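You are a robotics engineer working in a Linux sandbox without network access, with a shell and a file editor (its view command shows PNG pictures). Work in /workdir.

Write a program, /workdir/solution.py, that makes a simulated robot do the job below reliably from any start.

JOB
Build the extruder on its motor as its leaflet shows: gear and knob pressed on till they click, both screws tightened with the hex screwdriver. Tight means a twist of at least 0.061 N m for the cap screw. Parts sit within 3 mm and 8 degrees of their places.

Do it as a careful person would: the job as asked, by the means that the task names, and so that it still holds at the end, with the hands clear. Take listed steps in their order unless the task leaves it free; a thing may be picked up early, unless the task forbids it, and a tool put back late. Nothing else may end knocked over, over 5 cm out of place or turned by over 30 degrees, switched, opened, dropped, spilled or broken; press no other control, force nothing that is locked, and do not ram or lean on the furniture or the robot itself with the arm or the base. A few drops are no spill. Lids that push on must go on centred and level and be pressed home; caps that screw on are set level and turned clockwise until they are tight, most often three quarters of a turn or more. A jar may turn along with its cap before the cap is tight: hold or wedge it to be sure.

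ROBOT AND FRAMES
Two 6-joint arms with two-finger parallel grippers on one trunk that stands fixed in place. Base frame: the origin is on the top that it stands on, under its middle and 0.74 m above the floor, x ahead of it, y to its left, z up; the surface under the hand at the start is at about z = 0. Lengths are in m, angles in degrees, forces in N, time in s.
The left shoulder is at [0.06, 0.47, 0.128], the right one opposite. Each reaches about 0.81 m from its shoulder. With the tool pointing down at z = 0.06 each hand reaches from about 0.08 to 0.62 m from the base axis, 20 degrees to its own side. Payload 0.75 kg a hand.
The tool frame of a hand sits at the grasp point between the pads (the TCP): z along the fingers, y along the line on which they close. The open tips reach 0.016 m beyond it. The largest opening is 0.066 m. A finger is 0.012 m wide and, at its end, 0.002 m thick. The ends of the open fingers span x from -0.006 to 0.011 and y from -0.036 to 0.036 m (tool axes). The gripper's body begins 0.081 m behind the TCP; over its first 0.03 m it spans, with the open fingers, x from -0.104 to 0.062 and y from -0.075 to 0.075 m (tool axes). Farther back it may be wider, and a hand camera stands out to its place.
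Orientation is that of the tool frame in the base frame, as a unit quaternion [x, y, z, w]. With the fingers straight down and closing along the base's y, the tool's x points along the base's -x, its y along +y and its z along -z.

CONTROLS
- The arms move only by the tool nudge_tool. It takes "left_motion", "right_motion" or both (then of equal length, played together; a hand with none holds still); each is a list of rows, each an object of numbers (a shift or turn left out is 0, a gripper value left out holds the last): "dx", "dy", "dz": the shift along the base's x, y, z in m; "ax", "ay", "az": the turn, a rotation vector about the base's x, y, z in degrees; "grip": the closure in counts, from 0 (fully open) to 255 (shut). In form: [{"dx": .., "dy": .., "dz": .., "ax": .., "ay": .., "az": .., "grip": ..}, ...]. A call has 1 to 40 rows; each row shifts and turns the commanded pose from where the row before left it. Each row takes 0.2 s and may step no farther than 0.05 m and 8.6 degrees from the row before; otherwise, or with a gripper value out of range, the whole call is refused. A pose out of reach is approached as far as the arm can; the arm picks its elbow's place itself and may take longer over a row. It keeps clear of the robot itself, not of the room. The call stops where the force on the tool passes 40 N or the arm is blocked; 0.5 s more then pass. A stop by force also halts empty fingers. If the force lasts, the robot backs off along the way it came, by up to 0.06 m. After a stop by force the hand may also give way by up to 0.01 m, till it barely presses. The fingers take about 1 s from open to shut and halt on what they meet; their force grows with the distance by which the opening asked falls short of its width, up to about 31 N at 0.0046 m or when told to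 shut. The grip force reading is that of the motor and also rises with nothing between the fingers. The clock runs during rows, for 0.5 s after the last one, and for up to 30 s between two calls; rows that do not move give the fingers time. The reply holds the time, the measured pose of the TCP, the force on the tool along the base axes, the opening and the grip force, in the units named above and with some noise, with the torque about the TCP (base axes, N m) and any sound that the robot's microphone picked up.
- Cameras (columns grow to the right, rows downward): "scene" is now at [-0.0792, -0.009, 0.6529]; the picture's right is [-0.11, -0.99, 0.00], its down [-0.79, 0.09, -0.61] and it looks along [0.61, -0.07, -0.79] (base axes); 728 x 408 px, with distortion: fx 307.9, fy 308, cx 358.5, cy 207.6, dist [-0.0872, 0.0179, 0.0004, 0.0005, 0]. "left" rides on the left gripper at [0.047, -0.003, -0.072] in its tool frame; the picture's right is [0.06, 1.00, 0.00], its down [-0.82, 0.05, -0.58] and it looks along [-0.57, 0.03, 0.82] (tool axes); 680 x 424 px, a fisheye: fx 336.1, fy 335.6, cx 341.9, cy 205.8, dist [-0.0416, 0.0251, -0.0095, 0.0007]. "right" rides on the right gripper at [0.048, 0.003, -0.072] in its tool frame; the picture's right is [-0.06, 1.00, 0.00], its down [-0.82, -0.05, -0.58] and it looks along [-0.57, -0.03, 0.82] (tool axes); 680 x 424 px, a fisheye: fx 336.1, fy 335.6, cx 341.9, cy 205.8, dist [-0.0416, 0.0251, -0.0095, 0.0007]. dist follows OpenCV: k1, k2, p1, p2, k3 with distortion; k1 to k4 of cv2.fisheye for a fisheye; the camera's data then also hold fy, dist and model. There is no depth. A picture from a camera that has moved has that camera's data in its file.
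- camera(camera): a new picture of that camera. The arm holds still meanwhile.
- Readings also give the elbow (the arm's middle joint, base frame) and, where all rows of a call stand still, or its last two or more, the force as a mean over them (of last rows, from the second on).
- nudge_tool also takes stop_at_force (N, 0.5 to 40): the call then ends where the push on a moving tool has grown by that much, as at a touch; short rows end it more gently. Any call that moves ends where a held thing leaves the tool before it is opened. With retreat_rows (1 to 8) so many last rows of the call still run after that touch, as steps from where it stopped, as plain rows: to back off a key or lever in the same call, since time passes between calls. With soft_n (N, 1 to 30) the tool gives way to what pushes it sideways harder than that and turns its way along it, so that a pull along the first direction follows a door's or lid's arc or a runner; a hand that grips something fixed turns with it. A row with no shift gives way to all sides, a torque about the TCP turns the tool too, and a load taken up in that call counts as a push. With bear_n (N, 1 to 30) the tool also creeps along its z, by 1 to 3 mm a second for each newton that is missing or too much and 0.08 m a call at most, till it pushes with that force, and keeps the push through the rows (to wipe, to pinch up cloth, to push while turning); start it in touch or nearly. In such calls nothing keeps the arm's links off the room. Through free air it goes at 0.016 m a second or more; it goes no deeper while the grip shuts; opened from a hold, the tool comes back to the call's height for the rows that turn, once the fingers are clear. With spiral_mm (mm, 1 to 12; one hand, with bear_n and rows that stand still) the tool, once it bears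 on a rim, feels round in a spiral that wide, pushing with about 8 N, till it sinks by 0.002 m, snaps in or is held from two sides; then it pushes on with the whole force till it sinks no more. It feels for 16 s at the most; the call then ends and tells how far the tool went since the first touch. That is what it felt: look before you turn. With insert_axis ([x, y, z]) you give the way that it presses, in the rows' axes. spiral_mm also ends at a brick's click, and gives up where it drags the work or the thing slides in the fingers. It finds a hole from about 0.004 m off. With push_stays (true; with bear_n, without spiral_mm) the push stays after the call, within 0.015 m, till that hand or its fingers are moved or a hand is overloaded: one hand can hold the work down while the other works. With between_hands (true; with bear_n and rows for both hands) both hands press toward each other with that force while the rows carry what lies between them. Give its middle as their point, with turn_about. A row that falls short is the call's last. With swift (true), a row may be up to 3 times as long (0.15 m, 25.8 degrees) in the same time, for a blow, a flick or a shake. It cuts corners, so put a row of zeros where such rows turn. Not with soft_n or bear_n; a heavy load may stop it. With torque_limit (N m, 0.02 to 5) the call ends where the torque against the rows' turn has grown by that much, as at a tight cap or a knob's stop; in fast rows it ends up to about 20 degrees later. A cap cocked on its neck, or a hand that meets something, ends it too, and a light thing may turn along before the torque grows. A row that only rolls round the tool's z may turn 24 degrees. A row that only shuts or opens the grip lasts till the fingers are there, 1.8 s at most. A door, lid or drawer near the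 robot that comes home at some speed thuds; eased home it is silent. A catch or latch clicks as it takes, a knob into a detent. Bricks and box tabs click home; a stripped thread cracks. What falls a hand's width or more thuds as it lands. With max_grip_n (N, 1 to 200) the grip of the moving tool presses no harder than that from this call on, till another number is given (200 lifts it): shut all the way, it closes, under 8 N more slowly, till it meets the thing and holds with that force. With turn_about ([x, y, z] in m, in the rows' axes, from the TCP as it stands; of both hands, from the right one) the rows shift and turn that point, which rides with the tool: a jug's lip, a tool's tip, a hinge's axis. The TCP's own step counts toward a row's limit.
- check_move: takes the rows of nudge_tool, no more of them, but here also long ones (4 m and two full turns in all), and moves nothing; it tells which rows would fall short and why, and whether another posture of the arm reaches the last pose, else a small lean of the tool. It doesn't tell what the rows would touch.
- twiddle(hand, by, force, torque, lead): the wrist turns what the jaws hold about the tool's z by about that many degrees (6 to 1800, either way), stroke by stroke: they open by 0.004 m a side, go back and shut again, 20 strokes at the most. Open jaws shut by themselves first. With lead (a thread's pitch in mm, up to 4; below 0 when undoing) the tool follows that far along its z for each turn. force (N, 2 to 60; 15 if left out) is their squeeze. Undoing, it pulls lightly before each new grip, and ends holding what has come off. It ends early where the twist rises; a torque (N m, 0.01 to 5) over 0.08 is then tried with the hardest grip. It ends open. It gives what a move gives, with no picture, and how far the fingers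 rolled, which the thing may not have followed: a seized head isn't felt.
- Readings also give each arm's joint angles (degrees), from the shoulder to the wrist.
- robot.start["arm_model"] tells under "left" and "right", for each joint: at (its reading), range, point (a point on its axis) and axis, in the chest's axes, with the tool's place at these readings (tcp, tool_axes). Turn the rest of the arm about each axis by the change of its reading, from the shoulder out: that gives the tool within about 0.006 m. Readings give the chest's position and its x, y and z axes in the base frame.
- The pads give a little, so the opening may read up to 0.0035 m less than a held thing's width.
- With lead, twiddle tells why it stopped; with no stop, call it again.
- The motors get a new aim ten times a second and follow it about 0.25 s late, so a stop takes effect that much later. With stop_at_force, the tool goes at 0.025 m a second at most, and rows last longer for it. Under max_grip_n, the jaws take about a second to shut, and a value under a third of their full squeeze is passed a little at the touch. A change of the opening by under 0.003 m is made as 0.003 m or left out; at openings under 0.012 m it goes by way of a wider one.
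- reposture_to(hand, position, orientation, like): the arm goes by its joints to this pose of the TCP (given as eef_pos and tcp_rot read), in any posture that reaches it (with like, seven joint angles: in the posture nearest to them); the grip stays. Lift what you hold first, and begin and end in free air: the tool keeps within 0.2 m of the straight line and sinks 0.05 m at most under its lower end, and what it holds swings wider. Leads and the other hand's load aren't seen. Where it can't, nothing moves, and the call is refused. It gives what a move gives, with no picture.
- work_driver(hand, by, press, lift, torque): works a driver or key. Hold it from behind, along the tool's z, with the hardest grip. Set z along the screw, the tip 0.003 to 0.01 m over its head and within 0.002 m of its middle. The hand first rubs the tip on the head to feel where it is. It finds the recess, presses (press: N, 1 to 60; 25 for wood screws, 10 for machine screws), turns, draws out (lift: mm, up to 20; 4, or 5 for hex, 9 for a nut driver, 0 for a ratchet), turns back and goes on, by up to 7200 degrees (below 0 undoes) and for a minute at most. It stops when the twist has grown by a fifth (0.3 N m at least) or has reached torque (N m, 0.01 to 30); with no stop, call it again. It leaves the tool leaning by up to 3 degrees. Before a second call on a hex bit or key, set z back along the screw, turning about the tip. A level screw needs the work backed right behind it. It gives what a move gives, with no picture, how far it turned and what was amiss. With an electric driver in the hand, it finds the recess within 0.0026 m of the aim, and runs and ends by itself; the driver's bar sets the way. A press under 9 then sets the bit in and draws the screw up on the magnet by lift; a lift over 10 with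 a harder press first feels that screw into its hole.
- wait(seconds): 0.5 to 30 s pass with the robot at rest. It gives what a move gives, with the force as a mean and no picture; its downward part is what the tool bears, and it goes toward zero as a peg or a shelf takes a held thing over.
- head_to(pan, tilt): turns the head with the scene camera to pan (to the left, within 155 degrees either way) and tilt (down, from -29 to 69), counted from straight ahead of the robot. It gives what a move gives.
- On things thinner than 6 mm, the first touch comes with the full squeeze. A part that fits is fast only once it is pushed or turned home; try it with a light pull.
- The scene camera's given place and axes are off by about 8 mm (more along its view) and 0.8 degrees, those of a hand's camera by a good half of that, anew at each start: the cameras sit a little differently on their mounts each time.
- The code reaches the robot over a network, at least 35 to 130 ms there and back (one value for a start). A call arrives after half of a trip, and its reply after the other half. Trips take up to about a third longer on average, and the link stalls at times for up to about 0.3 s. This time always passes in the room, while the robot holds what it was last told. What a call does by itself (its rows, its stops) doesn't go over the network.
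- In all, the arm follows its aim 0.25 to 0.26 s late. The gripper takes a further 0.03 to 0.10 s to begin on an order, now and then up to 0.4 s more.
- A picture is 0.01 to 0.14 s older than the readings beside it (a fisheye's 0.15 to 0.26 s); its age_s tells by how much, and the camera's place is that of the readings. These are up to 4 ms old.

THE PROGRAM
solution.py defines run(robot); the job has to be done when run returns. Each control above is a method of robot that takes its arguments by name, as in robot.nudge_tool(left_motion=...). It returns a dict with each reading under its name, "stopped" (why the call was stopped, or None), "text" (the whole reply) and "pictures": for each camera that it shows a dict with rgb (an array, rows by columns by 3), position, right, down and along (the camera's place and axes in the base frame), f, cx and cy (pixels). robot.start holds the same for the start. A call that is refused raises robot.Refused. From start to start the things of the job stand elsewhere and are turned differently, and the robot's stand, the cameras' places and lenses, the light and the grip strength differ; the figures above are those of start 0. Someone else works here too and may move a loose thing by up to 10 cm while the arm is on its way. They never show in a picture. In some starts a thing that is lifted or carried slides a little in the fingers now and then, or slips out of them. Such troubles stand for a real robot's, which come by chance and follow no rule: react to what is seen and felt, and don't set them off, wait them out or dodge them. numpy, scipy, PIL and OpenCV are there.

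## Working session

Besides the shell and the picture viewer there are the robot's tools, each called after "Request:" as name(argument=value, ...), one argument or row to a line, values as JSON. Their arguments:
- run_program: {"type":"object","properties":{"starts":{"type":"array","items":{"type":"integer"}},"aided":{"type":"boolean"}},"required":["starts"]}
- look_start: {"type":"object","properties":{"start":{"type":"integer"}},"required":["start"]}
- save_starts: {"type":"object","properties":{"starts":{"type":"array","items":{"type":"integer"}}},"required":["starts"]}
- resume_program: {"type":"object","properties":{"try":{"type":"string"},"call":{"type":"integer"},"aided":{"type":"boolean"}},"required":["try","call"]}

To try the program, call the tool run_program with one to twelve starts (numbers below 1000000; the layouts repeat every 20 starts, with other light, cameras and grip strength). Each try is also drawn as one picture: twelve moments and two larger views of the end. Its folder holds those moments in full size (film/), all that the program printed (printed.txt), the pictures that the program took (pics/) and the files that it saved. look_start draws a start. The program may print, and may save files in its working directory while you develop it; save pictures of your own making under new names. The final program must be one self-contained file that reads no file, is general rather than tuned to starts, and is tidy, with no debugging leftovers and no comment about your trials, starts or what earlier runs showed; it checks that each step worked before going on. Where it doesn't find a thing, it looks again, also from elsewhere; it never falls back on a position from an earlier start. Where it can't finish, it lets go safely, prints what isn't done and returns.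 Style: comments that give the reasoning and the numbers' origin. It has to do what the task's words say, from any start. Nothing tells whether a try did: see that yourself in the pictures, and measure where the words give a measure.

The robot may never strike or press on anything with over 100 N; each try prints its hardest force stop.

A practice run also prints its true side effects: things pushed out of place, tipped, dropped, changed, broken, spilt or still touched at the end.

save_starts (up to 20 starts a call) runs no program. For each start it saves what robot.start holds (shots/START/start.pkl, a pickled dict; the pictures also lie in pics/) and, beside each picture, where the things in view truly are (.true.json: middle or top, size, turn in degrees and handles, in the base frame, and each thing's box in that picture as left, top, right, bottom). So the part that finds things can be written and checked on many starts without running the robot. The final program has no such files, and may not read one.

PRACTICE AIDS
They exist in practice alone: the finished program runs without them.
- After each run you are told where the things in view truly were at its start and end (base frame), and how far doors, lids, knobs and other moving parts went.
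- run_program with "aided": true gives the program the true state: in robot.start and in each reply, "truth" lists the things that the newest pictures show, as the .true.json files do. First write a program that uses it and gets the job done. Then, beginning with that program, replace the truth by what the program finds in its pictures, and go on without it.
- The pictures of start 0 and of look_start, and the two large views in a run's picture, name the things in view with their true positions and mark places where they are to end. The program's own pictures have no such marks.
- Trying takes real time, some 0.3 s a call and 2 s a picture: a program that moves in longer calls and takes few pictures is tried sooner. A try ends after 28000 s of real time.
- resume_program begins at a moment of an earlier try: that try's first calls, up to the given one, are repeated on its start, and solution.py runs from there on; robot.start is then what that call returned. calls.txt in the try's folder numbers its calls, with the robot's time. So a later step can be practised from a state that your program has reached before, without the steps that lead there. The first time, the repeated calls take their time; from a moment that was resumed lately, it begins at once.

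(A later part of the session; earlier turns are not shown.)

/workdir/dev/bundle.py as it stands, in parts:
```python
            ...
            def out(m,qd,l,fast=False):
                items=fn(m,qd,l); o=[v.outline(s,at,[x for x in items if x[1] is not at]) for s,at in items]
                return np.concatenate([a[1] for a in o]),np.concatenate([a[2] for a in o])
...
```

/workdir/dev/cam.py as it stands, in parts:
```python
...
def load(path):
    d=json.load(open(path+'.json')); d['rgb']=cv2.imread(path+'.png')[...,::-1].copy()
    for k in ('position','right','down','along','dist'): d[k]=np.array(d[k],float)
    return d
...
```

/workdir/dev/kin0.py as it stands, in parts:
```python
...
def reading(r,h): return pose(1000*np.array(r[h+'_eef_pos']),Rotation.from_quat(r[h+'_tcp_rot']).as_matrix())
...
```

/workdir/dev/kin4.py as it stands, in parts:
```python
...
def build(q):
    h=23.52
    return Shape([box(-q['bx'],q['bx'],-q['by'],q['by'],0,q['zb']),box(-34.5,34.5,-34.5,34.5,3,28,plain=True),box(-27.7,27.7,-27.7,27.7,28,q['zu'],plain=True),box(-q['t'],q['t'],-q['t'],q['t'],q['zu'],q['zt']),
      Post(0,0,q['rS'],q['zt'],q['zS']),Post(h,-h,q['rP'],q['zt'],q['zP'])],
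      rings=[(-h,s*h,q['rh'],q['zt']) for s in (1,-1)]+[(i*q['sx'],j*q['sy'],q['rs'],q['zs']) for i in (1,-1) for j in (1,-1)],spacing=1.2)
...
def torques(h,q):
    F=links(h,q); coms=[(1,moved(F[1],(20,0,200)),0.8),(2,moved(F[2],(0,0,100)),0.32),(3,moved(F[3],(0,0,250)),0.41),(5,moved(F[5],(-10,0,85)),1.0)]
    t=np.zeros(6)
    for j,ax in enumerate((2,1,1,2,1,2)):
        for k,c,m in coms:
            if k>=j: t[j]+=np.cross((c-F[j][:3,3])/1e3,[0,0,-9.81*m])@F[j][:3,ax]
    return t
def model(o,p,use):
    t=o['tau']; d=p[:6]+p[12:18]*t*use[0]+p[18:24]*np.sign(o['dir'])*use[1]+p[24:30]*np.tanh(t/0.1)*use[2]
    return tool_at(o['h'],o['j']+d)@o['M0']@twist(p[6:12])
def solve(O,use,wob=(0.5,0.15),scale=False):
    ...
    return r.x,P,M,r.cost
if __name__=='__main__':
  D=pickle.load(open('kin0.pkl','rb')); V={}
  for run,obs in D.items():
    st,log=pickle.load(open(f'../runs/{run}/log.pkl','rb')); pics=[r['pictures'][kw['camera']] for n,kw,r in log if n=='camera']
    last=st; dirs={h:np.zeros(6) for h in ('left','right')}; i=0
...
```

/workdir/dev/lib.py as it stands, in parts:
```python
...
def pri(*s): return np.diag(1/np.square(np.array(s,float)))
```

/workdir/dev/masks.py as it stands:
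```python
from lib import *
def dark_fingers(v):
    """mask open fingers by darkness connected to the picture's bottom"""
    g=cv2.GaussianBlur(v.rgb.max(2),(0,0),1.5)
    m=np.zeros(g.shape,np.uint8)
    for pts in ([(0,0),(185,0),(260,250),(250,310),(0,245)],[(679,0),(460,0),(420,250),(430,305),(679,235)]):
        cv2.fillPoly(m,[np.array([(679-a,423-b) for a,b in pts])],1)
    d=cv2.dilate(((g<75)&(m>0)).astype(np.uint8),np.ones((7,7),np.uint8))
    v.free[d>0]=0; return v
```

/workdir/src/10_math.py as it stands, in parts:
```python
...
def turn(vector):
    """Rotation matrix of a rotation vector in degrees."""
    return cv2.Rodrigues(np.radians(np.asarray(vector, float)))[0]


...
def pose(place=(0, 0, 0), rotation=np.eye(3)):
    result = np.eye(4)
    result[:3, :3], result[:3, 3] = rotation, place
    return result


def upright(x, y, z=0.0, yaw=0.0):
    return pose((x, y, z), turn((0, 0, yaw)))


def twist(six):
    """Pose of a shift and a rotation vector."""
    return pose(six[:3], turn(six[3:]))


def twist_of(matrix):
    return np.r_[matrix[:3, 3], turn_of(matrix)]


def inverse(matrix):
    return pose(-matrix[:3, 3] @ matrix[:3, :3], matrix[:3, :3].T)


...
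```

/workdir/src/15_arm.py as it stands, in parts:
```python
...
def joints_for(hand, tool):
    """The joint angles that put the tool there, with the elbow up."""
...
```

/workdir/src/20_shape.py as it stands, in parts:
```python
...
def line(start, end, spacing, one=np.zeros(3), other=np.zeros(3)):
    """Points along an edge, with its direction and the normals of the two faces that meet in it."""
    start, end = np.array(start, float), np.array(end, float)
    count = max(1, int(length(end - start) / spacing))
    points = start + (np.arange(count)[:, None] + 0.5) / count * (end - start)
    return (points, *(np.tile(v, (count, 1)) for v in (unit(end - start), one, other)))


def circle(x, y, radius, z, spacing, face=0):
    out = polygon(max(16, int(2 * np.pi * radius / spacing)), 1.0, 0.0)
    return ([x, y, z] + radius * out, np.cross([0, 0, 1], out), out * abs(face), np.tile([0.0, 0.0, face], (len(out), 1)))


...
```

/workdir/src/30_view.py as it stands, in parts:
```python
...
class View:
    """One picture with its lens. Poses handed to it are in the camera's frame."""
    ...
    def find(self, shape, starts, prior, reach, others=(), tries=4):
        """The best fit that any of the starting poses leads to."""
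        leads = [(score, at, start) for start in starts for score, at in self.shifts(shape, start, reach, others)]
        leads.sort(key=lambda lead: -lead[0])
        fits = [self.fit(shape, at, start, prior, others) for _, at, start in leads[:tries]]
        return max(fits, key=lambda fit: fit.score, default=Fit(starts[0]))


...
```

Request:
run_program(
  starts=[2,4,6],
  aided=true,
)

```text
start 2: the program ran to its end; ended at 380 s after 323 calls; force stops 0; side effects: none; picture: runs/007_start2/film.png
truly, at the start (base frame, m): extruder body middle [0.206, 0.043, 0.011], turned 143.0 degrees; pivot bush middle [0.407, 0.047, 0.008], turned 16.0 degrees; tension lever middle [0.184, -0.112, 0.007], turned -13.0 degrees; idler bearing middle [0.398, -0.13, 0.004], turned -71.0 degrees; extruder cover middle [0.358, 0.253, 0.007], turned 175.0 degrees; pressure spring middle [0.45, -0.005, 0.005], turned 74.0 degrees; cap screw middle [0.395, -0.2, 0.022], turned 90.0 degrees; cap screw middle [0.395, -0.234, 0.022], turned 90.0 degrees; drive gear middle [0.343, 0.081, 0.007], turned 169.0 degrees; feed knob middle [0.42, -0.058, 0.007], turned 17.0 degrees; hex screwdriver middle [0.393, -0.281, 0.076], turned -90.0 degrees; spring rest middle [0.295, -0.27, 0.003], turned -90.0 degrees; spent cartridge middle [0.342, 0.336, 0.028], turned -78.0 degrees; extruder leaflet middle [0.609, 0.034, 0.133], turned -86.0 degrees; new cartridge middle [0.311, 0.433, 0.028], turned -155.0 degrees; fan hood middle [0.44, 0.43, 0.02], turned -96.0 degrees
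truly, at the end (base frame, m): extruder body middle [0.206, 0.043, 0.011], turned 143.0 degrees; pivot bush middle [0.407, 0.047, 0.008], turned 16.0 degrees; tension lever middle [0.184, -0.112, 0.007], turned -13.0 degrees; idler bearing middle [0.398, -0.13, 0.004], turned -71.0 degrees; extruder cover middle [0.358, 0.253, 0.007], turned 175.0 degrees; pressure spring middle [0.45, -0.005, 0.005], turned 74.0 degrees; cap screw middle [0.395, -0.2, 0.022], turned 90.0 degrees; drive gear middle [0.343, 0.081, 0.007], turned 169.0 degrees; feed knob middle [0.42, -0.058, 0.007], turned 17.0 degrees; hex screwdriver middle [0.393, -0.281, 0.076], turned -90.0 degrees; spent cartridge middle [0.342, 0.336, 0.028], turned -78.0 degrees; new cartridge middle [0.311, 0.433, 0.028], turned -155.0 degrees; spring rest middle [0.295, -0.27, 0.003], turned -90.0 degrees; fan hood middle [0.44, 0.43, 0.02], turned -96.0 degrees; filter tub middle [0.33, 0.59, 0.033], turned -90.0 degrees
.0] 270.3 None
right up [129.4 -17.4  16.4] [-0.4, 1.6, 2.8] 271.1 None
right up [129.5 -19.   16.9] [0.7, 1.9, 0.5] 271.9 None
right up [129.1 -21.1  17.2] [-0.6, -1.9, -1.8] 272.7 None
right up [128.9 -22.5  17.4] [-0.8, -1.5, -2.7] 273.5 None
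left before [127.2 -17.6  44.7] [-0.2, -0.7, 1.5] 344.1 None
left touch [127.1 -18.5  20.8] [-0.4, 3.4, -0.8] 349.7 stopped in row 15 (left hand): the force on the tool changed by as much as was asked; the commanded pose now lies on the row's line, as far along as the tool got
time: 349.7
left_eef_pos: [0.1271, -0.0185, 0.0208]
left_tcp_rot: [0.001, 1.0, 0.0, 0.003]
left_wrist_force: [-0.4, 3.4, -0.8]
left_moment: [-0.12, -0.02, 0.0]
left_width: 0.066
left_finger_force: 0.1
left_joint angles: [82.3, 34.4, 0.0, 79.4, -0.3, 66.2, 82.3]
left_elbow: [0.0891, 0.2532, 0.342]
ri
left wait [127.1 -18.5  20.9] [-1.0, 3.7, 0.0] 351.3 None
left down [127.1 -18.7  21. ] [-0.7, 3.4, 0.9] 352.1 None
left down [127.2 -19.9  21. ] [-0.6, 1.1, 1.5] 352.9 None
left down [127.4 -20.8  21. ] [-0.3, 0.9, 5.4] 353.7 None
left down [127.4 -20.8  21. ] [-0.4, -0.6, 9.5] 354.4 None
left down [127.4 -20.8  21. ] [-0.4, 5.0, 11.2] 355.2 None
left up [127.4 -20.8  21. ] [-0.7, 4.0, 8.5] 356.0 None
left up [127.4 -20.8  21. ] [0.2, 0.1, 4.2] 356.8 None
left up [127.4 -19.9  20.7] [-0.7, 0.0, 0.7] 357.5 None
left up [127.3 -18.5  21. ] [-0.9, 1.8, -0.5] 358.3 None
left up [127.  -17.1  21.5] [-0.7, 4.0, -1.6] 359.1 None
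left up [127.  -16.4  22. ] [0.4, 1.7, -1.8] 359.8 None
left up [126.9 -16.2  23.5] [0.6, 2.1, -2.3] 360.6 None
left up [127.1 -15.6  24.7] [0.4, 0.4, -3.1] 361.5 None
left bear [127.6 -22.3  21. ] [-0.3, 0.1, 13.0] 364.1 None
time: 364.1
left_eef_pos: [0.1276, -0.0223, 0.021]
left_tcp_rot: [0.001, 1.0, -0.007, 0.003]
left_wrist_force: [-0.3, 0.1, 13.0]
left_mean force: [-0.22, -0.32, 4.59]
left_moment: [0.66, 0.12, -0.02]
left_width: 0.066
left_finger_force: 0.0
left_joint angles: [82.3, 34.6, 0.0, 79.1, -0.3, 65.5, 82.2
left wait [127.6 -22.3  21. ] [-0.2, 0.4, 11.9] 365.7 None
left bear [127.6 -22.3  21. ] [-0.6, 1.6, 15.7] 369.3 None
left wait [127.6 -22.3  21. ] [-0.8, 1.5, 15.5] 370.9 None
left up [127.6 -22.3  21.1] [-0.6, 1.5, 9.7] 371.8 None
left up [127.6 -22.3  21.1] [-0.9, 0.6, 8.1] 372.6 None
left up [127.7 -22.   21.1] [-0.3, 0.8, 2.0] 373.4 None
left up [127.4 -20.1  21. ] [-0.4, 1.8, -0.4] 374.1 None
left up [127.1 -18.4  20.8] [-0.8, 5.3, -0.7] 374.9 None
left up [127.4 -18.4  22.4] [-1.1, 3.5, -2.2] 375.7 None

start 4: the program ran to its end; ended at 394 s after 323 calls; force stops 0; side effects: none; picture: runs/007_start4/film.png
truly, at the start (base frame, m): extruder body middle [0.324, 0.141, 0.011], turned 174.0 degrees; pivot bush middle [0.074, -0.127, 0.008], turned 9.0 degrees; tension lever middle [0.39, 0.006, 0.007], turned -40.0 degrees; idler bearing middle [0.133, -0.334, 0.004], turned 63.0 degrees; extruder cover middle [0.153, 0.146, 0.007], turned 110.0 degrees; pressure spring middle [0.177, -0.295, 0.005], turned 156.0 degrees; cap screw middle [0.345, -0.2, 0.022], turned 90.0 degrees; cap screw middle [0.345, -0.234, 0.022], turned 90.0 degrees; drive gear middle [0.194, 0.081, 0.007], turned 159.0 degrees; feed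 knob middle [0.065, -0.239, 0.007], turned 37.0 degrees; hex screwdriver middle [0.343, -0.281, 0.076], turned -90.0 degrees; spent cartridge middle [0.292, 0.335, 0.028], turned -78.0 degrees; spring rest middle [0.245, -0.27, 0.003], turned -90.0 degrees; extruder leaflet middle [0.555, 0.049, 0.133], turned -88.0 degrees; new cartridge middle [0.261, 0.433, 0.028], turned -155.0 degrees; fan hood middle [0.39, 0.43, 0.02], turned -96.0 degrees
truly, at the end (base frame, m): extruder body middle [0.324, 0.141, 0.011], turned 174.0 degrees; pivot bush middle [0.074, -0.127, 0.008], turned 9.0 degrees; tension lever middle [0.39, 0.006, 0.007], turned -40.0 degrees; idler bearing middle [0.133, -0.334, 0.004], turned 63.0 degrees; extruder cover middle [0.153, 0.146, 0.007], turned 110.0 degrees; pressure spring middle [0.177, -0.295, 0.005], turned 156.0 degrees; cap screw middle [0.345, -0.2, 0.022], turned 90.0 degrees; cap screw middle [0.345, -0.234, 0.022], turned 90.0 degrees; drive gear middle [0.194, 0.081, 0.007], turned 159.0 degrees; feed knob middle [0.065, -0.239, 0.007], turned 37.0 degrees; hex screwdriver middle [0.343, -0.281, 0.076], turned -90.0 degrees; spent cartridge middle [0.292, 0.335, 0.028], turned -78.0 degrees; new cartridge middle [0.261, 0.433, 0.028], turned -155.0 degrees; spring rest middle [0.245, -0.27, 0.003], turned -90.0 degrees; fan hood middle [0.39, 0.43, 0.02], turned -96.0 degrees; filter tub middle [0.28, 0.59, 0.033], turned -90.0 degrees
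7] 281.2 None
right up [188.8 -31.7  16.6] [-0.4, 1.9, 1.9] 282.0 None
right up [188.4 -33.6  16.8] [-0.5, -0.1, 0.1] 282.8 None
right up [188.1 -34.4  16.5] [0.5, 0.5, -1.4] 283.6 None
right up [187.6 -36.6  16.8] [-0.5, -0.7, -2.4] 284.4 None
left before [185.  -30.6  43.4] [0.6, -0.8, 1.9] 356.8 None
left touch [185.2 -28.4  18.1] [-0.4, 0.0, 0.5] 362.6 stopped in row 15 (left hand): the force on the tool changed by as much as was asked; the commanded pose now lies on the row's line, as far along as the tool got
time: 362.6
left_eef_pos: [0.1852, -0.0284, 0.0181]
left_tcp_rot: [0.002, 1.0, 0.0, 0.003]
left_wrist_force: [-0.4, 0.0, 0.5]
left_moment: [-0.11, 0.01, 0.0]
left_width: 0.0659
left_finger_force: 0.0
left_joint angles: [76.0, 38.6, 0.0, 72.4, -0.3, 69.0, 75.9]
left_elbow: [0.116, 0.2429, 0.3251]
rig
left wait [185.2 -28.2  18.1] [1.3, -4.1, 1.5] 364.2 None
left down [185.2 -28.2  18.1] [1.2, -4.7, 2.8] 365.2 None
left down [185.1 -28.1  18.2] [0.0, -2.1, 1.7] 366.1 None
left down [185.1 -28.1  18.2] [0.9, -1.2, 5.4] 366.9 None
left down [185.1 -28.2  18.2] [-0.3, 2.2, 7.0] 367.7 None
left down [185.1 -28.2  18.2] [-1.0, 3.4, 10.5] 368.5 None
left up [185.1 -28.2  18.2] [-1.7, 3.6, 6.4] 369.3 None
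left up [185.1 -28.1  18.2] [-1.7, 2.6, 1.3] 370.1 None
left up [185.  -26.8  18. ] [0.5, 0.7, -0.1] 370.9 None
left up [184.5 -25.4  18.2] [-0.5, 3.2, -1.3] 371.8 None
left up [184.5 -24.5  18.3] [-1.3, 3.4, -1.2] 372.6 None
left up [184.2 -23.4  18.9] [-0.2, 2.0, -2.6] 373.4 None
left up [185.1 -24.   21.5] [-0.6, 1.9, -2.2] 374.2 None
left up [185.2 -24.2  23.4] [-0.6, 0.5, -3.1] 375.1 None
left bear [185.9 -29.2  18.3] [-1.1, 0.6, 11.9] 377.7 None
time: 377.7
left_eef_pos: [0.1859, -0.0292, 0.0183]
left_tcp_rot: [0.002, 1.0, -0.001, 0.004]
left_wrist_force: [-1.1, 0.6, 11.9]
left_mean force: [0.19, -0.95, 4.85]
left_moment: [0.58, -0.02, 0.01]
left_width: 0.0661
left_finger_force: 0.2
left_joint angles: [76.0, 38.6, 0.0, 72.4, -0.5, 68.8, 75.
left wait [185.9 -29.2  18.3] [-0.4, 0.0, 12.0] 379.3 None
left bear [185.9 -29.2  18.3] [-0.9, 2.6, 17.6] 383.0 None
left wait [185.9 -29.2  18.3] [-1.3, 2.3, 17.4] 384.6 None
left up [186.  -29.2  18.4] [-0.8, 3.9, 10.7] 385.6 None
left up [186.  -29.2  18.4] [-0.1, 3.8, 7.2] 386.4 None
left up [185.9 -29.1  18.4] [-0.2, 2.3, 2.0] 387.2 None
left up [185.5 -27.   18.4] [-2.1, 4.8, -0.8] 388.1 None
left up [185.3 -26.1  18.4] [0.0, 1.9, -0.8] 388.9 None
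left up [185.2 -25.2  19.4] [-2.1, 4.6, -1.8] 389.7 None

start 6: the program ran to its end; ended at 385 s after 323 calls; force stops 0; side effects: none; picture: runs/007_start6/film.png
truly, at the start (base frame, m): extruder body middle [0.271, 0.151, 0.011], turned -93.0 degrees; pivot bush middle [0.21, -0.183, 0.008], turned -41.0 degrees; tension lever middle [0.137, 0.203, 0.007], turned 122.0 degrees; idler bearing middle [0.363, -0.08, 0.004], turned -64.0 degrees; extruder cover middle [0.468, 0.233, 0.007], turned 152.0 degrees; pressure spring middle [0.379, 0.034, 0.005], turned -168.0 degrees; cap screw middle [0.345, -0.15, 0.022], turned 90.0 degrees; cap screw middle [0.345, -0.184, 0.022], turned 90.0 degrees; drive gear middle [0.238, 0.009, 0.007], turned 7.0 degrees; feed knob middle [0.181, -0.059, 0.007], turned -99.0 degrees; hex screwdriver middle [0.343, -0.231, 0.076], turned -90.0 degrees; extruder leaflet middle [0.538, -0.104, 0.133], turned -92.0 degrees; spring rest middle [0.245, -0.22, 0.003], turned -90.0 degrees; spent cartridge middle [0.292, 0.385, 0.028], turned -78.0 degrees; new cartridge middle [0.261, 0.483, 0.028], turned -155.0 degrees; fan hood middle [0.39, 0.48, 0.02], turned -96.0 degrees
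truly, at the end (base frame, m): extruder body middle [0.271, 0.151, 0.011], turned -93.0 degrees; pivot bush middle [0.21, -0.183, 0.008], turned -41.0 degrees; tension lever middle [0.137, 0.203, 0.007], turned 122.0 degrees; idler bearing middle [0.363, -0.08, 0.004], turned -64.0 degrees; extruder cover middle [0.468, 0.233, 0.007], turned 152.0 degrees; pressure spring middle [0.379, 0.034, 0.005], turned -168.0 degrees; cap screw middle [0.345, -0.15, 0.022], turned 90.0 degrees; cap screw middle [0.345, -0.184, 0.022], turned 90.0 degrees; drive gear middle [0.238, 0.009, 0.007], turned 7.0 degrees; feed knob middle [0.181, -0.059, 0.007], turned -99.0 degrees; hex screwdriver middle [0.343, -0.231, 0.076], turned -90.0 degrees; spent cartridge middle [0.292, 0.385, 0.028], turned -78.0 degrees; spring rest middle [0.245, -0.22, 0.003], turned -90.0 degrees; new cartridge middle [0.261, 0.483, 0.028], turned -155.0 degrees; fan hood middle [0.39, 0.48, 0.02], turned -96.0 degrees; filter tub middle [0.28, 0.64, 0.033], turned -90.0 degrees
4.9 None
right up [169.3  45.8  15.2] [0.8, 1.9, 4.2] 275.7 None
right up [169.1  44.7  15.2] [0.3, 0.7, 0.5] 276.5 None
right up [168.8  43.2  15.2] [-0.4, -0.6, -0.2] 277.3 None
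right up [168.6  42.   15.3] [-0.9, -2.6, -1.0] 278.1 None
left before [168.6  52.5  40.1] [-0.3, -0.9, 2.2] 349.0 None
left touch [168.7  53.3  15.5] [-1.3, 1.6, -0.5] 354.8 stopped in row 15 (left hand): the force on the tool changed by as much as was asked; the commanded pose now lies on the row's line, as far along as the tool got
time: 354.8
left_eef_pos: [0.1687, 0.0533, 0.0155]
left_tcp_rot: [0.002, 1.0, 0.001, 0.005]
left_wrist_force: [-1.3, 1.6, -0.5]
left_moment: [-0.18, 0.02, 0.03]
left_width: 0.066
left_finger_force: 0.0
left_joint angles: [75.7, 24.3, 0.0, 98.3, -0.7, 57.3, 75.8]
left_elbow: [0.1039, 0.298, 0.3769]
r
left wait [168.7  53.6  15.4] [0.2, -0.3, -0.9] 356.4 None
left down [168.7  53.7  15.4] [1.0, -2.8, 3.9] 357.3 None
left down [168.7  53.7  15.4] [0.8, -2.5, 7.2] 358.1 None
left down [168.7  53.7  15.4] [-0.4, 0.9, 9.4] 358.9 None
left down [168.7  53.7  15.4] [-0.6, 2.3, 15.5] 359.7 None
left down [168.7  53.7  15.4] [-1.0, 4.3, 18.1] 360.5 None
left up [168.7  53.7  15.4] [-0.1, 0.8, 14.7] 361.2 None
left up [168.7  53.7  15.4] [-1.2, 3.0, 8.5] 362.0 None
left up [168.7  53.7  15.5] [0.8, 0.6, 2.7] 362.8 None
left up [168.1  55.   15.4] [-0.9, 1.0, -1.2] 363.6 None
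left up [167.8  56.7  15.4] [-0.8, 0.6, -2.1] 364.4 None
left up [167.5  57.9  15.7] [-0.3, 0.8, -3.2] 365.2 None
left up [167.2  58.2  17. ] [-0.1, -1.0, -4.0] 366.0 None
left up [167.5  57.8  19.5] [0.3, -0.3, -2.4] 366.8 None
left bear [169.   52.3  15.4] [-0.6, 1.6, 14.5] 369.4 None
time: 369.4
left_eef_pos: [0.169, 0.0523, 0.0154]
left_tcp_rot: [0.002, 1.0, -0.002, 0.007]
left_wrist_force: [-0.6, 1.6, 14.5]
left_mean force: [0.14, -0.99, 4.23]
left_moment: [0.67, 0.18, -0.01]
left_width: 0.066
left_finger_force: 0.0
left_joint angles: [75.7, 24.3, 0.0, 98.4, -0.8, 57.0, 75.9]

left wait [169.   52.3  15.4] [-0.2, 0.3, 13.6] 370.9 None
left bear [169.   52.3  15.4] [-1.4, 1.8, 16.1] 374.6 None
left wait [169.   52.3  15.4] [-0.9, 2.3, 15.1] 376.2 None
left up [169.   52.3  15.5] [-0.9, 3.9, 9.0] 377.1 None
left up [169.   52.4  15.5] [0.5, -0.6, 4.5] 377.9 None
left up [168.5  54.1  15.5] [-0.3, 2.2, -0.3] 378.7 None
left up [168.1  55.9  15.8] [-1.3, 3.7, -1.0] 379.5 None
left up [167.7  56.4  16.1] [-1.4, 2.0, -1.0] 380.2 None
left up [167.7  56.4  16.9] [-0.4, 1.4, -1.9] 381.0 None
```

```bash
cd /workdir/dev; cat > kin7.py <<'EOF'
from kin4 import *
import kin4
from kin0 import reading
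from scipy.optimize import least_squares as ls
kin4.least_squares=lambda f,x,**k: ls(f,x,max_nfev=8,loss='soft_l1')
Q={'bx': 41.93, 'by': 54.92, 'zb': 3.36, 't': 28.62, 'zu': 52.47, 'zt': 59.16, 'rS': 3.87, 'zS': 96.72, 'rP': 2.85, 'zP': 87.21, 'rh': 2.16, 'sx': 30.14, 'sy': 45.17, 'rs': 3.8, 'zs': 4.93}
m=build(Q); D={}
if __name__=='__main__':
  for run,M in (('007_start2',(343,-30)),('007_start4',(293,-30)),('007_start6',(293,20))):
    st,log=pickle.load(open(f'../runs/{run}/log.pkl','rb')); last=st; dirs={h:np.zeros(6) for h in ('left','right')}; obs=[]; cnt={'left':0,'right':0}; rest=[]
    for n,kw,r in log:
        if n=='camera':
            h=kw['camera']
            if h=='scene': continue
            cnt[h]+=1
            v=dark_fingers(View(r['pictures'][h])); o=dict(h=h,told=v.told,tool=reading(last,h),q=np.array(last[h+'_joint angles']),M=M,dir=dirs[h].copy(),v=v,k=cnt[h])
            o['j']=joints_for(h,o['tool']); o['tau']=torques(h,o['j'])
            if cnt[h]>14: rest.append(o); continue
            T=inverse(v.told)@upright(*M)
            f=v.find(m,[T@upright(0,0,z,y) for z in (-18,-6,6,18) for y in (-4,0,4)],pri(15,15,15,3,3,3),60,tries=6)
            o.update(at=f.at,score=f.score,info=f.information); obs.append(o); continue
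        for h in dirs:
            d=joints_for(h,reading(r,h))-joints_for(h,reading(last,h)); dirs[h]=np.where(np.abs(d)>0.6,d,dirs[h])
        last=r
    for h in ('left','right'):
        M0=twist(np.median([twist_of(inverse(o['tool'])@o['told']) for o in obs if o['h']==h],0))
        for o in obs+rest:
            if o['h']==h: o['M0']=M0; o['j2']=joints_for(h,o['told']@inverse(M0))
    for it in range(2):
        x,P,Mx,c=solve([o for o in obs if o['score']>0.6],(1,0,0))
        for o in obs:
            T=inverse(model(o,P[o['h']],(1,0,0)))@Mx
            f=o['v'].find(m,[T],pri(3,3,3,.4,.4,.4),12,tries=2); f=o['v'].fit(m,f.at,f.at,pri(5,5,5,2,2,2),spreads=(1,1,1))
            o.update(at=f.at,score=f.score,info=f.information,count=f.count)
    for o in obs+rest: del o['v']
    D[run]=obs; D[run+'r']=rest
    print(run,np.round([o['score'] for o in obs],2))
  pickle.dump(D,open('kin7.pkl','wb'))
EOF
python3 kin7.py
cat > kin8.py <<'EOF'
from kin7 import *
D=pickle.load(open('kin7.pkl','rb'))
for run,O in D.items():
  if run[-1]=='r': continue
  for key in ('j','j2'):
    for o in O: o['j']=o[key]
    for use in ((0,0,0),(1,0,0),(1,1,0),(1,1,1)):
        x,P,M,c=solve(O,use)
        e=np.array([twist_of(inverse(M)@model(o,P[o['h']],use)@o['at']@pose((0,0,80)))-[0,0,80,0,0,0] for o in O])
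        print(run[4:],key,use,round(c,1),'rms',np.sqrt(np.mean(e**2,0)),'motor',M[:2,3])
        if use==(1,1,0) and key=='j2':
            for h in P: print('    ',h,'off',P[h][:6],'mnt',P[h][6:12],'\n         sag',P[h][12:18],'dir',P[h][18:24])
print(st['pictures']['left']['position'] if 0 else '')
EOF
python3 kin8.py; cat ../runs/007_start2/pics/0*_right.json | head -c 600
```

```text
007_start2 [0.71 0.69 0.7  0.72 0.76 0.74 0.74 0.72 0.65 0.7  0.64 0.64 0.66 0.64 0.79 0.72 0.73 0.74 0.77 0.75 0.79 0.77 0.79 0.65 0.67 0.68 0.65 0.79]
007_start4 [0.73 0.78 0.74 0.74 0.75 0.76 0.81 0.75 0.78 0.73 0.68 0.69 0.69 0.68 0.76 0.79 0.79 0.76 0.8  0.78 0.82 0.81 0.82 0.78 0.72 0.72 0.71 0.7 ]
007_start6 [0.71 0.71 0.73 0.66 0.72 0.72 0.76 0.75 0.8  0.7  0.59 0.63 0.62 0.61 0.72 0.62 0.75 0.75 0.75 0.75 0.79 0.74 0.78 0.7  0.51 0.62 0.62 0.64]
start2 j (0, 0, 0) 69.4 rms [0.77 0.67 0.81 0.19 0.54 0.14] motor [340.25 -30.27]
start2 j (1, 0, 0) 492.4 rms [3.41 2.89 2.22 0.61 1.65 2.33] motor [342.84 -29.9 ]
start2 j (1, 1, 0) 475.7 rms [3.31 2.39 1.92 0.61 1.67 2.36] motor [342.84 -29.91]
start2 j (1, 1, 1) 472.2 rms [3.24 2.44 1.89 0.59 1.67 2.36] motor [342.84 -29.91]
start2 j2 (0, 0, 0) 94.7 rms [0.72 0.94 0.92 0.22 0.51 0.34] motor [341.7  -30.24]
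start2 j2 (1, 0, 0) 487.6 rms [3.35 2.78 2.17 0.6  1.63 2.33] motor [342.85 -29.89]
start2 j2 (1, 1, 0) 467.7 rms [3.27 2.19 1.84 0.61 1.65 2.36] motor [342.85 -29.91]
     right off [-0.49  0.05  0.05  0.06  0.22 -0.54] mnt [-0.05  0.05  0.01  0.2   0.52 -0.23] 
         sag [ 0.   -0.1   0.2  -0.02  0.01 -0.  ] dir [-0.09  0.09 -0.12  0.14 -0.05 -0.02]
     left off [-0.31  0.12 -0.04  0.91 -0.14  0.57] mnt [-0.1  -0.02 -0.02 -0.08 -0.11  0.7 ] 
         sag [-0.    0.1  -0.11 -0.01  0.04 -0.  ] dir [ 0.12 -0.08  0.08 -0.13 -0.22  0.04]
start2 j2 (1, 1, 1) 465.2 rms [3.22 2.23 1.82 0.59 1.66 2.36] motor [342.85 -29.91]
start4 j (0, 0, 0) 84.7 rms [1.87 1.34 0.64 0.23 0.27 0.11] motor [292.7  -29.76]
start4 j (1, 0, 0) 520.9 rms [3.81 3.83 3.39 1.55 1.28 0.74] motor [293.   -29.99]
start4 j (1, 1, 0) 564.4 rms [3.65 4.99 3.31 1.68 1.29 0.78] motor [293.   -29.99]
start4 j (1, 1, 1) 561.7 rms [3.63 4.92 3.31 1.67 1.29 0.78] motor [293.   -29.99]
start4 j2 (0, 0, 0) 58.8 rms [1.12 0.82 0.5  0.24 0.26 0.08] motor [292.77 -30.18]
start4 j2 (1, 0, 0) 528.7 rms [3.94 3.67 3.52 1.55 1.29 0.75] motor [293.   -29.99]
start4 j2 (1, 1, 0) 518.4 rms [3.59 3.63 3.5  1.56 1.29 0.76] motor [293.   -29.99]
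     right off [ 0.05  0.01  0.01  0.08 -0.   -0.03] mnt [ 0.   -0.   -0.    0.02  0.05 -0.  ] 
         sag [ 0.    0.04  0.03  0.    0.   -0.  ] dir [ 0.    0.   -0.    0.03  0.    0.  ]
     left off [-0.03  0.01 -0.05 -0.06 -0.08  0.02] mnt [-0.01  0.01  0.01 -0.02 -0.07 -0.01] 
         sag [ 0.    0.13 -0.23 -0.   -0.01 -0.  ] dir [-0.08  0.01 -0.02  0.05  0.02  0.  ]
start4 j2 (1, 1, 1) 514.9 rms [3.58 3.53 3.51 1.54 1.29 0.76] motor [293.   -29.99]
start6 j (0, 0, 0) 114.4 rms [1.48 1.21 0.95 0.54 0.58 0.23] motor [294.03  20.62]
start6 j (1, 0, 0) 296.9 rms [2.23 1.87 2.5  0.85 0.61 0.77] motor [293.19  20.04]
start6 j (1, 1, 0) 295.1 rms [2.15 2.12 2.35 0.86 0.61 0.78] motor [293.19  20.04]
start6 j (1, 1, 1) 286.7 rms [2.21 1.89 2.22 0.85 0.57 0.76] motor [293.18  20.04]
start6 j2 (0, 0, 0) 90.9 rms [1.16 1.07 0.82 0.54 0.55 0.16] motor [294.37  20.62]
start6 j2 (1, 0, 0) 301.1 rms [2.37 1.97 2.33 0.86 0.6  0.78] motor [293.19  20.03]
start6 j2 (1, 1, 0) 282.1 rms [2.06 2.06 2.14 0.85 0.59 0.73] motor [293.19  20.04]
     right off [ 0.59 -0.06 -0.09  0.5  -0.45  0.51] mnt [ 0.17 -0.13 -0.05  0.16  0.13  0.54] 
         sag [ 0.    0.04 -0.36  0.1   0.    0.  ] dir [ 0.02 -0.01  0.09 -0.02 -0.05  0.03]
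     left off [-0.04  0.13 -0.08 -0.29 -0.46 -0.55] mnt [-0.16 -0.05  0.07  0.01 -0.09 -0.55] 
         sag [-0.    0.21 -0.28  0.04 -0.02 -0.  ] dir [-0.14 -0.12 -0.    0.02  0.01  0.04]
start6 j2 (1, 1, 1) 273.9 rms [2.17 1.88 1.94 0.85 0.55 0.73] motor [293.18  20.04]

{"position": [0.2851, -0.118, 0.3243], "right": [0.0559, 0.9984, -0.0139], "down": [0.8222, -0.0381, 0.5678], "along": [0.5663, -0.0431, -0.823], "f": 336.1, "cx": 341.9, "cy": 205.8, "fy": 335.6, "dist": [-0.0416, 0.0251, -0.0095, 0.0007], "model": "fisheye", "age_s": 0.243}{"position": [0.265, -0.0504, 0.2713], "right": [0.0592, 0.9983, -0.0012], "down": [0.8159, -0.0476, 0.5762], "along": [0.5752, -0.0351, -0.8173], "f": 336.1, "cx": 341.9, "cy": 205.8, "fy": 335.6, "dist": [-0.0416, 0.0251, -0.0095, 0.0007], "model": "fisheye", "age_s": 0.222}{"position": [0.3413, -0.0993, 0.2122], "right"
```

```bash
cd /workdir/dev; cat > gn.py <<'EOF'
import numpy as np
class R: pass
def gn(f,x,n=3,nprior=None,**k):
    x=x.copy()
    for it in range(n):
        r=f(x)
        if it<2: J=np.stack([(f(x+1e-3*e)-r)/1e-3 for e in np.eye(len(x))],1)
        for _ in range(1):
            w=np.ones(len(r)); m=len(r)-len(x)
            if it>0: w[:m]=np.repeat(1/(1+np.sum(r[:m].reshape(-1,6)**2,1)/25),6)
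            x=x-np.linalg.solve(J.T@(J*w[:,None]),J.T@(w*r))
    o=R(); o.x=x; r=f(x); o.cost=0.5*r@r; return o
EOF
sed -i "s/^kin4.least_squares=.*/from gn import gn; kin4.least_squares=lambda f,x,**k: gn(f,x,5)/" kin7.py; python3 kin7.py; python3 kin8.py
```

```text
007_start2 [0.7  0.69 0.7  0.72 0.76 0.74 0.74 0.72 0.8  0.7  0.64 0.64 0.66 0.64 0.79 0.72 0.73 0.74 0.77 0.75 0.79 0.77 0.78 0.65 0.79 0.78 0.75 0.79]
007_start4 [0.73 0.78 0.74 0.74 0.75 0.76 0.81 0.75 0.78 0.73 0.68 0.69 0.69 0.68 0.76 0.79 0.79 0.77 0.8  0.78 0.82 0.81 0.82 0.78 0.72 0.72 0.71 0.7 ]
007_start6 [0.71 0.72 0.73 0.66 0.72 0.72 0.76 0.75 0.8  0.7  0.59 0.63 0.62 0.61 0.72 0.76 0.75 0.75 0.75 0.75 0.79 0.74 0.78 0.7  0.64 0.62 0.62 0.64]
start2 j (0, 0, 0) 40.8 rms [0.39 0.33 0.5  0.23 0.16 0.11] motor [337.46 -30.  ]
start2 j (1, 0, 0) 38.6 rms [0.36 0.33 0.45 0.24 0.15 0.1 ] motor [337.79 -29.17]
start2 j (1, 1, 0) 37.6 rms [0.35 0.32 0.43 0.24 0.14 0.1 ] motor [337.78 -29.21]
start2 j (1, 1, 1) 37.0 rms [0.36 0.31 0.43 0.23 0.14 0.1 ] motor [337.84 -29.09]
start2 j2 (0, 0, 0) 37.3 rms [0.37 0.36 0.47 0.22 0.14 0.09] motor [337.9  -29.92]
start2 j2 (1, 0, 0) 35.6 rms [0.35 0.34 0.45 0.23 0.13 0.09] motor [337.97 -29.15]
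start2 j2 (1, 1, 0) 34.9 rms [0.34 0.33 0.44 0.23 0.13 0.09] motor [337.95 -29.21]
     right off [-1.09  0.27 -0.21  1.63  1.44 -4.83] mnt [ 0.82  3.73 -1.8   0.38  0.6   0.04] 
         sag [ 0.   -0.    0.05 -0.16  0.25  0.  ] dir [ 0.01 -0.01 -0.   -0.01 -0.02  0.  ]
     left off [-0.95 -0.28  0.34  2.   -1.09  0.37] mnt [-3.57 -5.14 -1.41 -0.29  0.68  0.56] 
         sag [ 0.    0.03  0.12  0.18  0.2  -0.  ] dir [-0.    0.01 -0.01 -0.    0.02 -0.02]
start2 j2 (1, 1, 1) 34.2 rms [0.35 0.32 0.44 0.23 0.12 0.09] motor [338.02 -29.05]
start4 j (0, 0, 0) 40.1 rms [0.39 0.4  0.35 0.21 0.23 0.09] motor [293.87 -30.9 ]
start4 j (1, 0, 0) 39.1 rms [0.39 0.35 0.35 0.22 0.23 0.08] motor [293.24 -30.98]
start4 j (1, 1, 0) 38.0 rms [0.38 0.36 0.32 0.21 0.23 0.08] motor [293.21 -31.09]
start4 j (1, 1, 1) 37.4 rms [0.37 0.34 0.32 0.21 0.23 0.08] motor [293.12 -31.04]
start4 j2 (0, 0, 0) 39.4 rms [0.43 0.36 0.36 0.21 0.22 0.07] motor [293.54 -31.78]
start4 j2 (1, 0, 0) 38.7 rms [0.43 0.33 0.37 0.22 0.23 0.07] motor [293.1  -31.82]
start4 j2 (1, 1, 0) 37.9 rms [0.41 0.34 0.35 0.21 0.22 0.07] motor [293.07 -31.9 ]
     right off [-1.43 -0.48  0.1   2.39 -0.25 -2.51] mnt [ 1.49 -3.06  1.38 -0.08  0.11 -0.14] 
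         sag [0.   0.03 0.12 0.09 0.16 0.  ] dir [ 0.01 -0.02 -0.02 -0.01 -0.02  0.02]
     left off [ 0.48 -0.22  0.58 -1.6  -1.56  1.07] mnt [-2.08  3.2   6.65 -0.32 -0.27 -0.08] 
         sag [0.   0.01 0.02 0.11 0.11 0.  ] dir [-0.01 -0.   -0.02 -0.01 -0.   -0.01]
start4 j2 (1, 1, 1) 37.7 rms [0.4  0.33 0.35 0.22 0.23 0.07] motor [293.   -31.86]
start6 j (0, 0, 0) 35.8 rms [0.42 0.41 0.5  0.16 0.17 0.11] motor [298.46  21.81]
start6 j (1, 0, 0) 31.8 rms [0.4  0.35 0.47 0.17 0.15 0.1 ] motor [297.11  21.62]
start6 j (1, 1, 0) 29.5 rms [0.38 0.35 0.42 0.17 0.15 0.1 ] motor [297.15  21.66]
start6 j (1, 1, 1) 28.5 rms [0.41 0.33 0.4  0.16 0.14 0.09] motor [297.29  21.75]
start6 j2 (0, 0, 0) 35.7 rms [0.39 0.39 0.51 0.17 0.17 0.1 ] motor [298.59  20.71]
start6 j2 (1, 0, 0) 31.8 rms [0.37 0.32 0.51 0.18 0.15 0.09] motor [297.33  20.48]
start6 j2 (1, 1, 0) 29.5 rms [0.36 0.29 0.48 0.18 0.15 0.09] motor [297.37  20.55]
     right off [ 0.05 -0.56 -0.43  0.53 -2.14  0.83] mnt [ 1.66  1.63 -3.38  0.11  0.12  0.12] 
         sag [ 0.    0.06  0.04  0.25 -0.01 -0.  ] dir [ 0.02 -0.03  0.   -0.02 -0.02  0.01]
     left off [ 0.59 -0.63 -0.81 -0.51 -1.72 -1.17] mnt [-4.43 -3.09  7.09 -0.   -0.16 -0.13] 
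         sag [0.   0.05 0.32 0.33 0.09 0.  ] dir [ 0.01 -0.04 -0.02 -0.02 -0.04  0.02]
start6 j2 (1, 1, 1) 28.6 rms [0.39 0.28 0.45 0.17 0.14 0.09] motor [297.47  20.6 ]
```

```bash
cd /workdir/dev; cat > dyn.py <<'EOF'
from lib import *
from kin0 import reading
from kin4 import torques
def series(run,h):
    st,log=pickle.load(open(f'../runs/{run}/log.pkl','rb')); cmd=reading(st,h); out=[]
    s=1 if h=='right' else -1
    for n,kw,r in log:
        if n=='camera': continue
        if 'stop_at_force' in kw and h+'_motion' in kw: break
        rows=kw.get(h+'_motion',[])
        for w in rows: cmd=pose(cmd[:3,3]+1000*np.array([w.get(k,0) for k in('dx','dy','dz')]),turn([w.get(k,0) for k in('ax','ay','az')])@cmd[:3,:3])
        q=np.array(r[h+'_joint angles']); q=np.array([s*q[0],q[1],q[3],s*q[4],q[5],s*q[6]])
        out.append((n,len(rows),r['time'],joints_for(h,cmd),joints_for(h,reading(r,h)),q))
    return out
if __name__=='__main__':
  S=series('007_start4','right')
  for i in list(range(1,8))+list(range(33,85)):
    n,k,t,c,q,q2=S[i]; print(n[0],k,t,'dc',c-S[i-1][3],'c-q',c-q, '' if i>50 else q-q2)
EOF
python3 dyn.py
```

```text
n 7 3.9 dc [ -6.43 -42.32  36.09   0.07   5.41  -6.07] c-q [ 0.51 -0.14  1.37 -0.17 -0.58  0.23] [-0.01 -0.12  0.09  0.07 -0.02  0.07]
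n 9 6.4 dc [ 19.2   50.41 -37.92  -0.   -12.48  19.2 ] c-q [ 0.13  0.87 -1.79 -0.05  1.02 -0.1 ] [-0.02 -0.13  0.13  0.05 -0.    0.11]
w 0 8.5 dc [0. 0. 0. 0. 0. 0.] c-q [ 0.07  0.75 -1.48  0.    0.99 -0.16] [ 0.04 -0.2   0.32 -0.   -0.17  0.07]
n 12 11.7 dc [ -3.22   3.5    5.93  -0.    -9.43 -93.22] c-q [ 0.32  0.01  0.65 -1.02 -1.33  0.34] [-0.04 -0.16  0.11  0.02 -0.09  0.04]
w 0 13.8 dc [0. 0. 0. 0. 0. 0.] c-q [ 0.35  0.02  0.48 -1.02 -1.17  0.37] [ 0.03 -0.17  0.28  0.02 -0.15  0.01]
n 3 15.1 dc [-11.6  -22.54  34.93  15.46 -26.85 -18.49] c-q [ 0.46 -0.82  0.23 -0.54 -1.49  0.74] [ 0.03 -0.08  0.07  0.1  -0.07 -0.05]
w 0 17.2 dc [0. 0. 0. 0. 0. 0.] c-q [ 0.43 -0.62 -0.24 -0.84 -1.1   0.76] [ 0.06 -0.17  0.24 -0.   -0.16  0.03]
n 1 65.4 dc [ 2.  -1.5 -1.5 -4.   4.  -4. ] c-q [ 0.24 -0.2  -2.03 -0.54  1.06 -0.22] [ 0.04 -0.22  0.25 -0.06 -0.27  0.  ]
w 0 67.5 dc [0. 0. 0. 0. 0. 0.] c-q [ 0.24 -0.21 -1.8  -0.46  0.75 -0.23] [ 0.04 -0.11  0.13 -0.04 -0.07  0.01]
n 1 68.4 dc [ 0.04 -0.08  0.38  0.06 -0.32  0.29] c-q [ 0.3  -0.32 -1.25 -0.4   0.29  0.08] [ 0.03 -0.07  0.06 -0.04  0.07 -0.01]
w 0 69.6 dc [0. 0. 0. 0. 0. 0.] c-q [ 0.29 -0.2  -1.37 -0.38  0.46  0.07] [-0.06 -0.09  0.19 -0.05 -0.1  -0.01]
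w 0 70.7 dc [0. 0. 0. 0. 0. 0.] c-q [ 0.28 -0.21 -1.3  -0.38  0.4   0.07] [-0.06 -0.09  0.12 -0.05 -0.03  0.  ]
w 0 74.3 dc [0. 0. 0. 0. 0. 0.] c-q [ 0.24 -0.11 -1.31 -0.37  0.47  0.01] [-0.02 -0.08  0.12  0.03 -0.11  0.06]
n 1 75.1 dc [ 0.41  0.65 -0.81 -0.82 -0.05 -0.26] c-q [ 0.4   0.54 -1.66 -0.72  0.48  0.12] [-0.06 -0.09  0.16 -0.04 -0.07 -0.01]
n 1 76.0 dc [-1.27 -0.7  -0.33  0.32  0.05 -0.29] c-q [ 0.2  -0.11 -1.41 -0.25  0.63  0.31] [-0.03 -0.13  0.19  0.01 -0.17  0.01]
n 1 76.8 dc [ 0.96  0.76  0.67  1.26 -0.07  0.53] c-q [ 0.19  0.59 -0.71  0.01  0.35  0.03] [ 0.04 -0.08  0.16 -0.09  0.04  0.13]
w 0 78.0 dc [0. 0. 0. 0. 0. 0.] c-q [ 0.18  0.6  -0.75  0.    0.39  0.02] [ 0.05 -0.09  0.1  -0.09 -0.    0.14]
w 0 79.1 dc [0. 0. 0. 0. 0. 0.] c-q [ 0.17  0.62 -0.81  0.    0.42  0.01] [ 0.05 -0.11  0.16 -0.09 -0.04  0.15]
n 1 80.0 dc [ 0.17 -0.57 -0.37 -1.37  0.12 -0.11] c-q [ 0.33 -0.01 -0.89 -0.39  0.21 -0.02] [-0.03 -0.05  0.17 -0.06 -0.    0.08]
n 1 81.0 dc [-0.67 -0.18  0.35  0.88  0.4   0.11] c-q [-0.17 -0.11 -0.9  -0.18  0.82  0.12] [ 0.   -0.12  0.24  0.01 -0.1   0.04]
n 1 81.9 dc [ 0.12  0.05  0.57  0.57 -0.88  0.93] c-q [-0.02 -0.11 -0.35  0.06  0.03 -0.15] [ 0.07 -0.08  0.15 -0.07 -0.    0.14]
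w 0 83.0 dc [0. 0. 0. 0. 0. 0.] c-q [ 0.   -0.12 -0.58 -0.1   0.28 -0.1 ] [ 0.05 -0.07  0.08 -0.    0.05  0.09]
w 0 84.2 dc [0. 0. 0. 0. 0. 0.] c-q [-0.   -0.09 -0.62 -0.1   0.29 -0.11] [ 0.05 -0.1   0.12 -0.    0.04  0.1 ]
n 1 85.0 dc [ 0.7   0.55 -0.31 -1.08  1.63  0.36] c-q [ 0.07  0.53 -1.02 -0.22  1.1  -0.18] [-0.02 -0.17  0.1  -0.07 -0.14  0.13]
n 1 85.8 dc [ 0.16  0.32  0.06 -0.54 -0.88 -1.04] c-q [ 0.26  0.79 -1.05 -0.31  0.56 -0.1 ] [-0.05 -0.11  0.09 -0.01  0.02  0.11]
n 1 86.6 dc [-1.08 -0.55  0.04  1.14 -0.71 -1.05] c-q [-0.39  0.27 -1.16  0.31  0.45 -0.53] 
w 0 87.7 dc [0. 0. 0. 0. 0. 0.] c-q [-0.39  0.25 -1.14  0.31  0.44 -0.53] 
w 0 88.8 dc [0. 0. 0. 0. 0. 0.] c-q [-0.16  0.27 -1.15 -0.18  0.47 -0.11] 
n 1 89.7 dc [ 0.3  -0.94  0.79 -0.72  0.91  0.32] c-q [ 0.11 -0.68 -0.62 -0.31  0.94 -0.02] 
w 0 93.3 dc [0. 0. 0. 0. 0. 0.] c-q [ 0.09 -0.56 -0.8  -0.23  0.92 -0.05] 
n 1 94.2 dc [ 0.71  1.49 -0.66 -1.02 -0.17  0.75] c-q [ 0.08  0.77 -1.29 -0.2   0.7  -0.29] 
n 1 95.0 dc [-0.2  -1.16  0.71  0.53 -0.43  0.2 ] c-q [-0.09 -0.38 -0.61 -0.25  0.27  0.15] 
w 0 96.1 dc [0. 0. 0. 0. 0. 0.] c-q [-0.07 -0.37 -0.62 -0.25  0.27  0.17] 
w 0 97.2 dc [0. 0. 0. 0. 0. 0.] c-q [-0.06 -0.37 -0.59 -0.25  0.25  0.18] 
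n 1 98.1 dc [-0.33  1.57 -0.98  0.41  0.17 -1.62] c-q [-0.23  0.83 -1.31 -0.08  0.48 -0.3 ] 
n 1 98.9 dc [-0.46 -0.82  0.24  1.16 -0.23  2.22] c-q [-0.19 -0.01 -1.03 -0.01  0.27  0.03] 
n 1 99.7 dc [ 0.35  0.57 -0.61 -1.22  0.6  -0.53] c-q [ 0.14  0.58 -1.6  -0.39  0.87 -0.3 ] 
w 0 100.8 dc [0. 0. 0. 0. 0. 0.] c-q [ 0.11  0.54 -1.42 -0.39  0.73 -0.22] 
w 0 102.0 dc [0. 0. 0. 0. 0. 0.] c-q [ 0.11  0.52 -1.35 -0.39  0.68 -0.22] 
n 1 102.8 dc [ 0.16 -1.3  -0.55 -0.4   0.15 -0.03] c-q [ 0.31 -0.65 -1.43 -0.57  0.71  0.01] 
n 1 103.6 dc [-0.11 -0.29  1.33  0.07 -0.73 -0.29] c-q [ 0.14 -0.37 -0.91 -0.39  0.45 -0.02] 
n 1 104.6 dc [-0.73  0.88 -0.87  0.83  0.38 -0.34] c-q [-0.01  0.45 -1.75 -0.29  0.84 -0.01] 
w 0 105.8 dc [0. 0. 0. 0. 0. 0.] c-q [-0.01  0.55 -1.76 -0.28  0.92 -0.  ] 
w 0 107.0 dc [0. 0. 0. 0. 0. 0.] c-q [-0.01  0.54 -1.71 -0.28  0.88 -0.01] 
n 1 107.8 dc [ 1.03 -0.69  1.2   0.37  0.55  0.77] c-q [ 0.18 -0.18 -1.19  0.05  1.09 -0.07] 
n 1 108.6 dc [ 0.03  0.96 -0.81 -1.29 -0.59 -1.55] c-q [ 0.14  0.75 -1.96 -0.47  0.66 -0.08] 
w 0 112.2 dc [0. 0. 0. 0. 0. 0.] c-q [ 0.16  0.85 -2.03 -0.52  0.89 -0.05] 
n 1 113.0 dc [-0.77 -0.35 -0.39  0.24 -0.54  0.83] c-q [-0.29  0.4  -1.97 -0.15  0.55 -0.07] 
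w 0 114.2 dc [0. 0. 0. 0. 0. 0.] c-q [-0.28  0.48 -2.   -0.04  0.73 -0.08] 
w 0 115.3 dc [0. 0. 0. 0. 0. 0.] c-q [-0.25  0.53 -2.03 -0.11  0.8  -0.03] 
n 1 116.1 dc [0.62 0.64 0.33 1.24 1.47 0.71] c-q [ 0.13  1.13 -1.67 -0.08  1.02  0.03] 
n 1 116.9 dc [-0.95 -0.06  0.21 -0.37 -0.62 -0.61] c-q [-0.14  1.11 -1.62 -0.5   0.78 -0.25] 
n 1 118.0 dc [ 0.94 -0.95 -1.34 -0.32 -0.7   0.56] c-q [ 0.02  0.07 -1.2  -0.28  0.29 -0.2 ] 
w 0 119.1 dc [0. 0. 0. 0. 0. 0.] c-q [ 0.01  0.12 -1.25 -0.26  0.46 -0.21] 
w 0 120.2 dc [0. 0. 0. 0. 0. 0.] c-q [ 0.01  0.12 -1.24 -0.26  0.44 -0.21] 
n 1 121.0 dc [-0.21  0.27  0.63 -0.24  0.48 -2.05] c-q [-0.2   0.42 -1.08 -0.41  0.85 -0.18] 
n 1 121.8 dc [ 0.21 -0.11 -0.2  -1.13  0.31  0.95] c-q [ 0.05  0.26 -1.25 -0.58  0.93  0.32] 
n 1 122.7 dc [-0.29 -0.08  1.8   1.41 -0.26 -0.95] c-q [-0.17  0.25 -1.08 -0.05  0.78 -0.32] 
w 0 123.8 dc [0. 0. 0. 0. 0. 0.] c-q [-0.19  0.24 -1.22  0.02  0.84 -0.33] 
```

```bash
cd /workdir/dev; cat > dyn2.py <<'EOF'
from dyn import *
W=np.full((3*300,1500,3),255,np.uint8)
for k,run in enumerate(('007_start2','007_start4','007_start6')):
    S=series(run,'right')[35:160]
    for j in range(6):
        c=np.array([s[3][j] for s in S]); q=np.array([(s[4][j]+s[5][j])/2 for s in S]); isn=np.array([s[0][0]=='n' for s in S])[1:]
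        pre=(c[1:]-q[:-1]); off=np.median(c-q); dq=np.diff(q)
        for a,b,n in zip(pre-off,dq,isn):
            cv2.circle(W,(int(j*250+125+a*50),int(k*300+150-b*70)),2,(200,0,0) if n else (0,0,255),-1)
        cv2.line(W,(j*250,k*300+150),(j*250+240,k*300+150),(180,180,180)); 
        for g in (-2,-1,0,1,2): cv2.line(W,(j*250+125+g*50,k*300+10),(j*250+125+g*50,k*300+290),(200,200,200))
        for g in (-1,1): cv2.line(W,(j*250,k*300+150+70*g),(j*250+240,k*300+150+70*g),(220,220,220))
cv2.imwrite('a.png',W)
EOF
python3 dyn2.py
```

```text
(no output)
```

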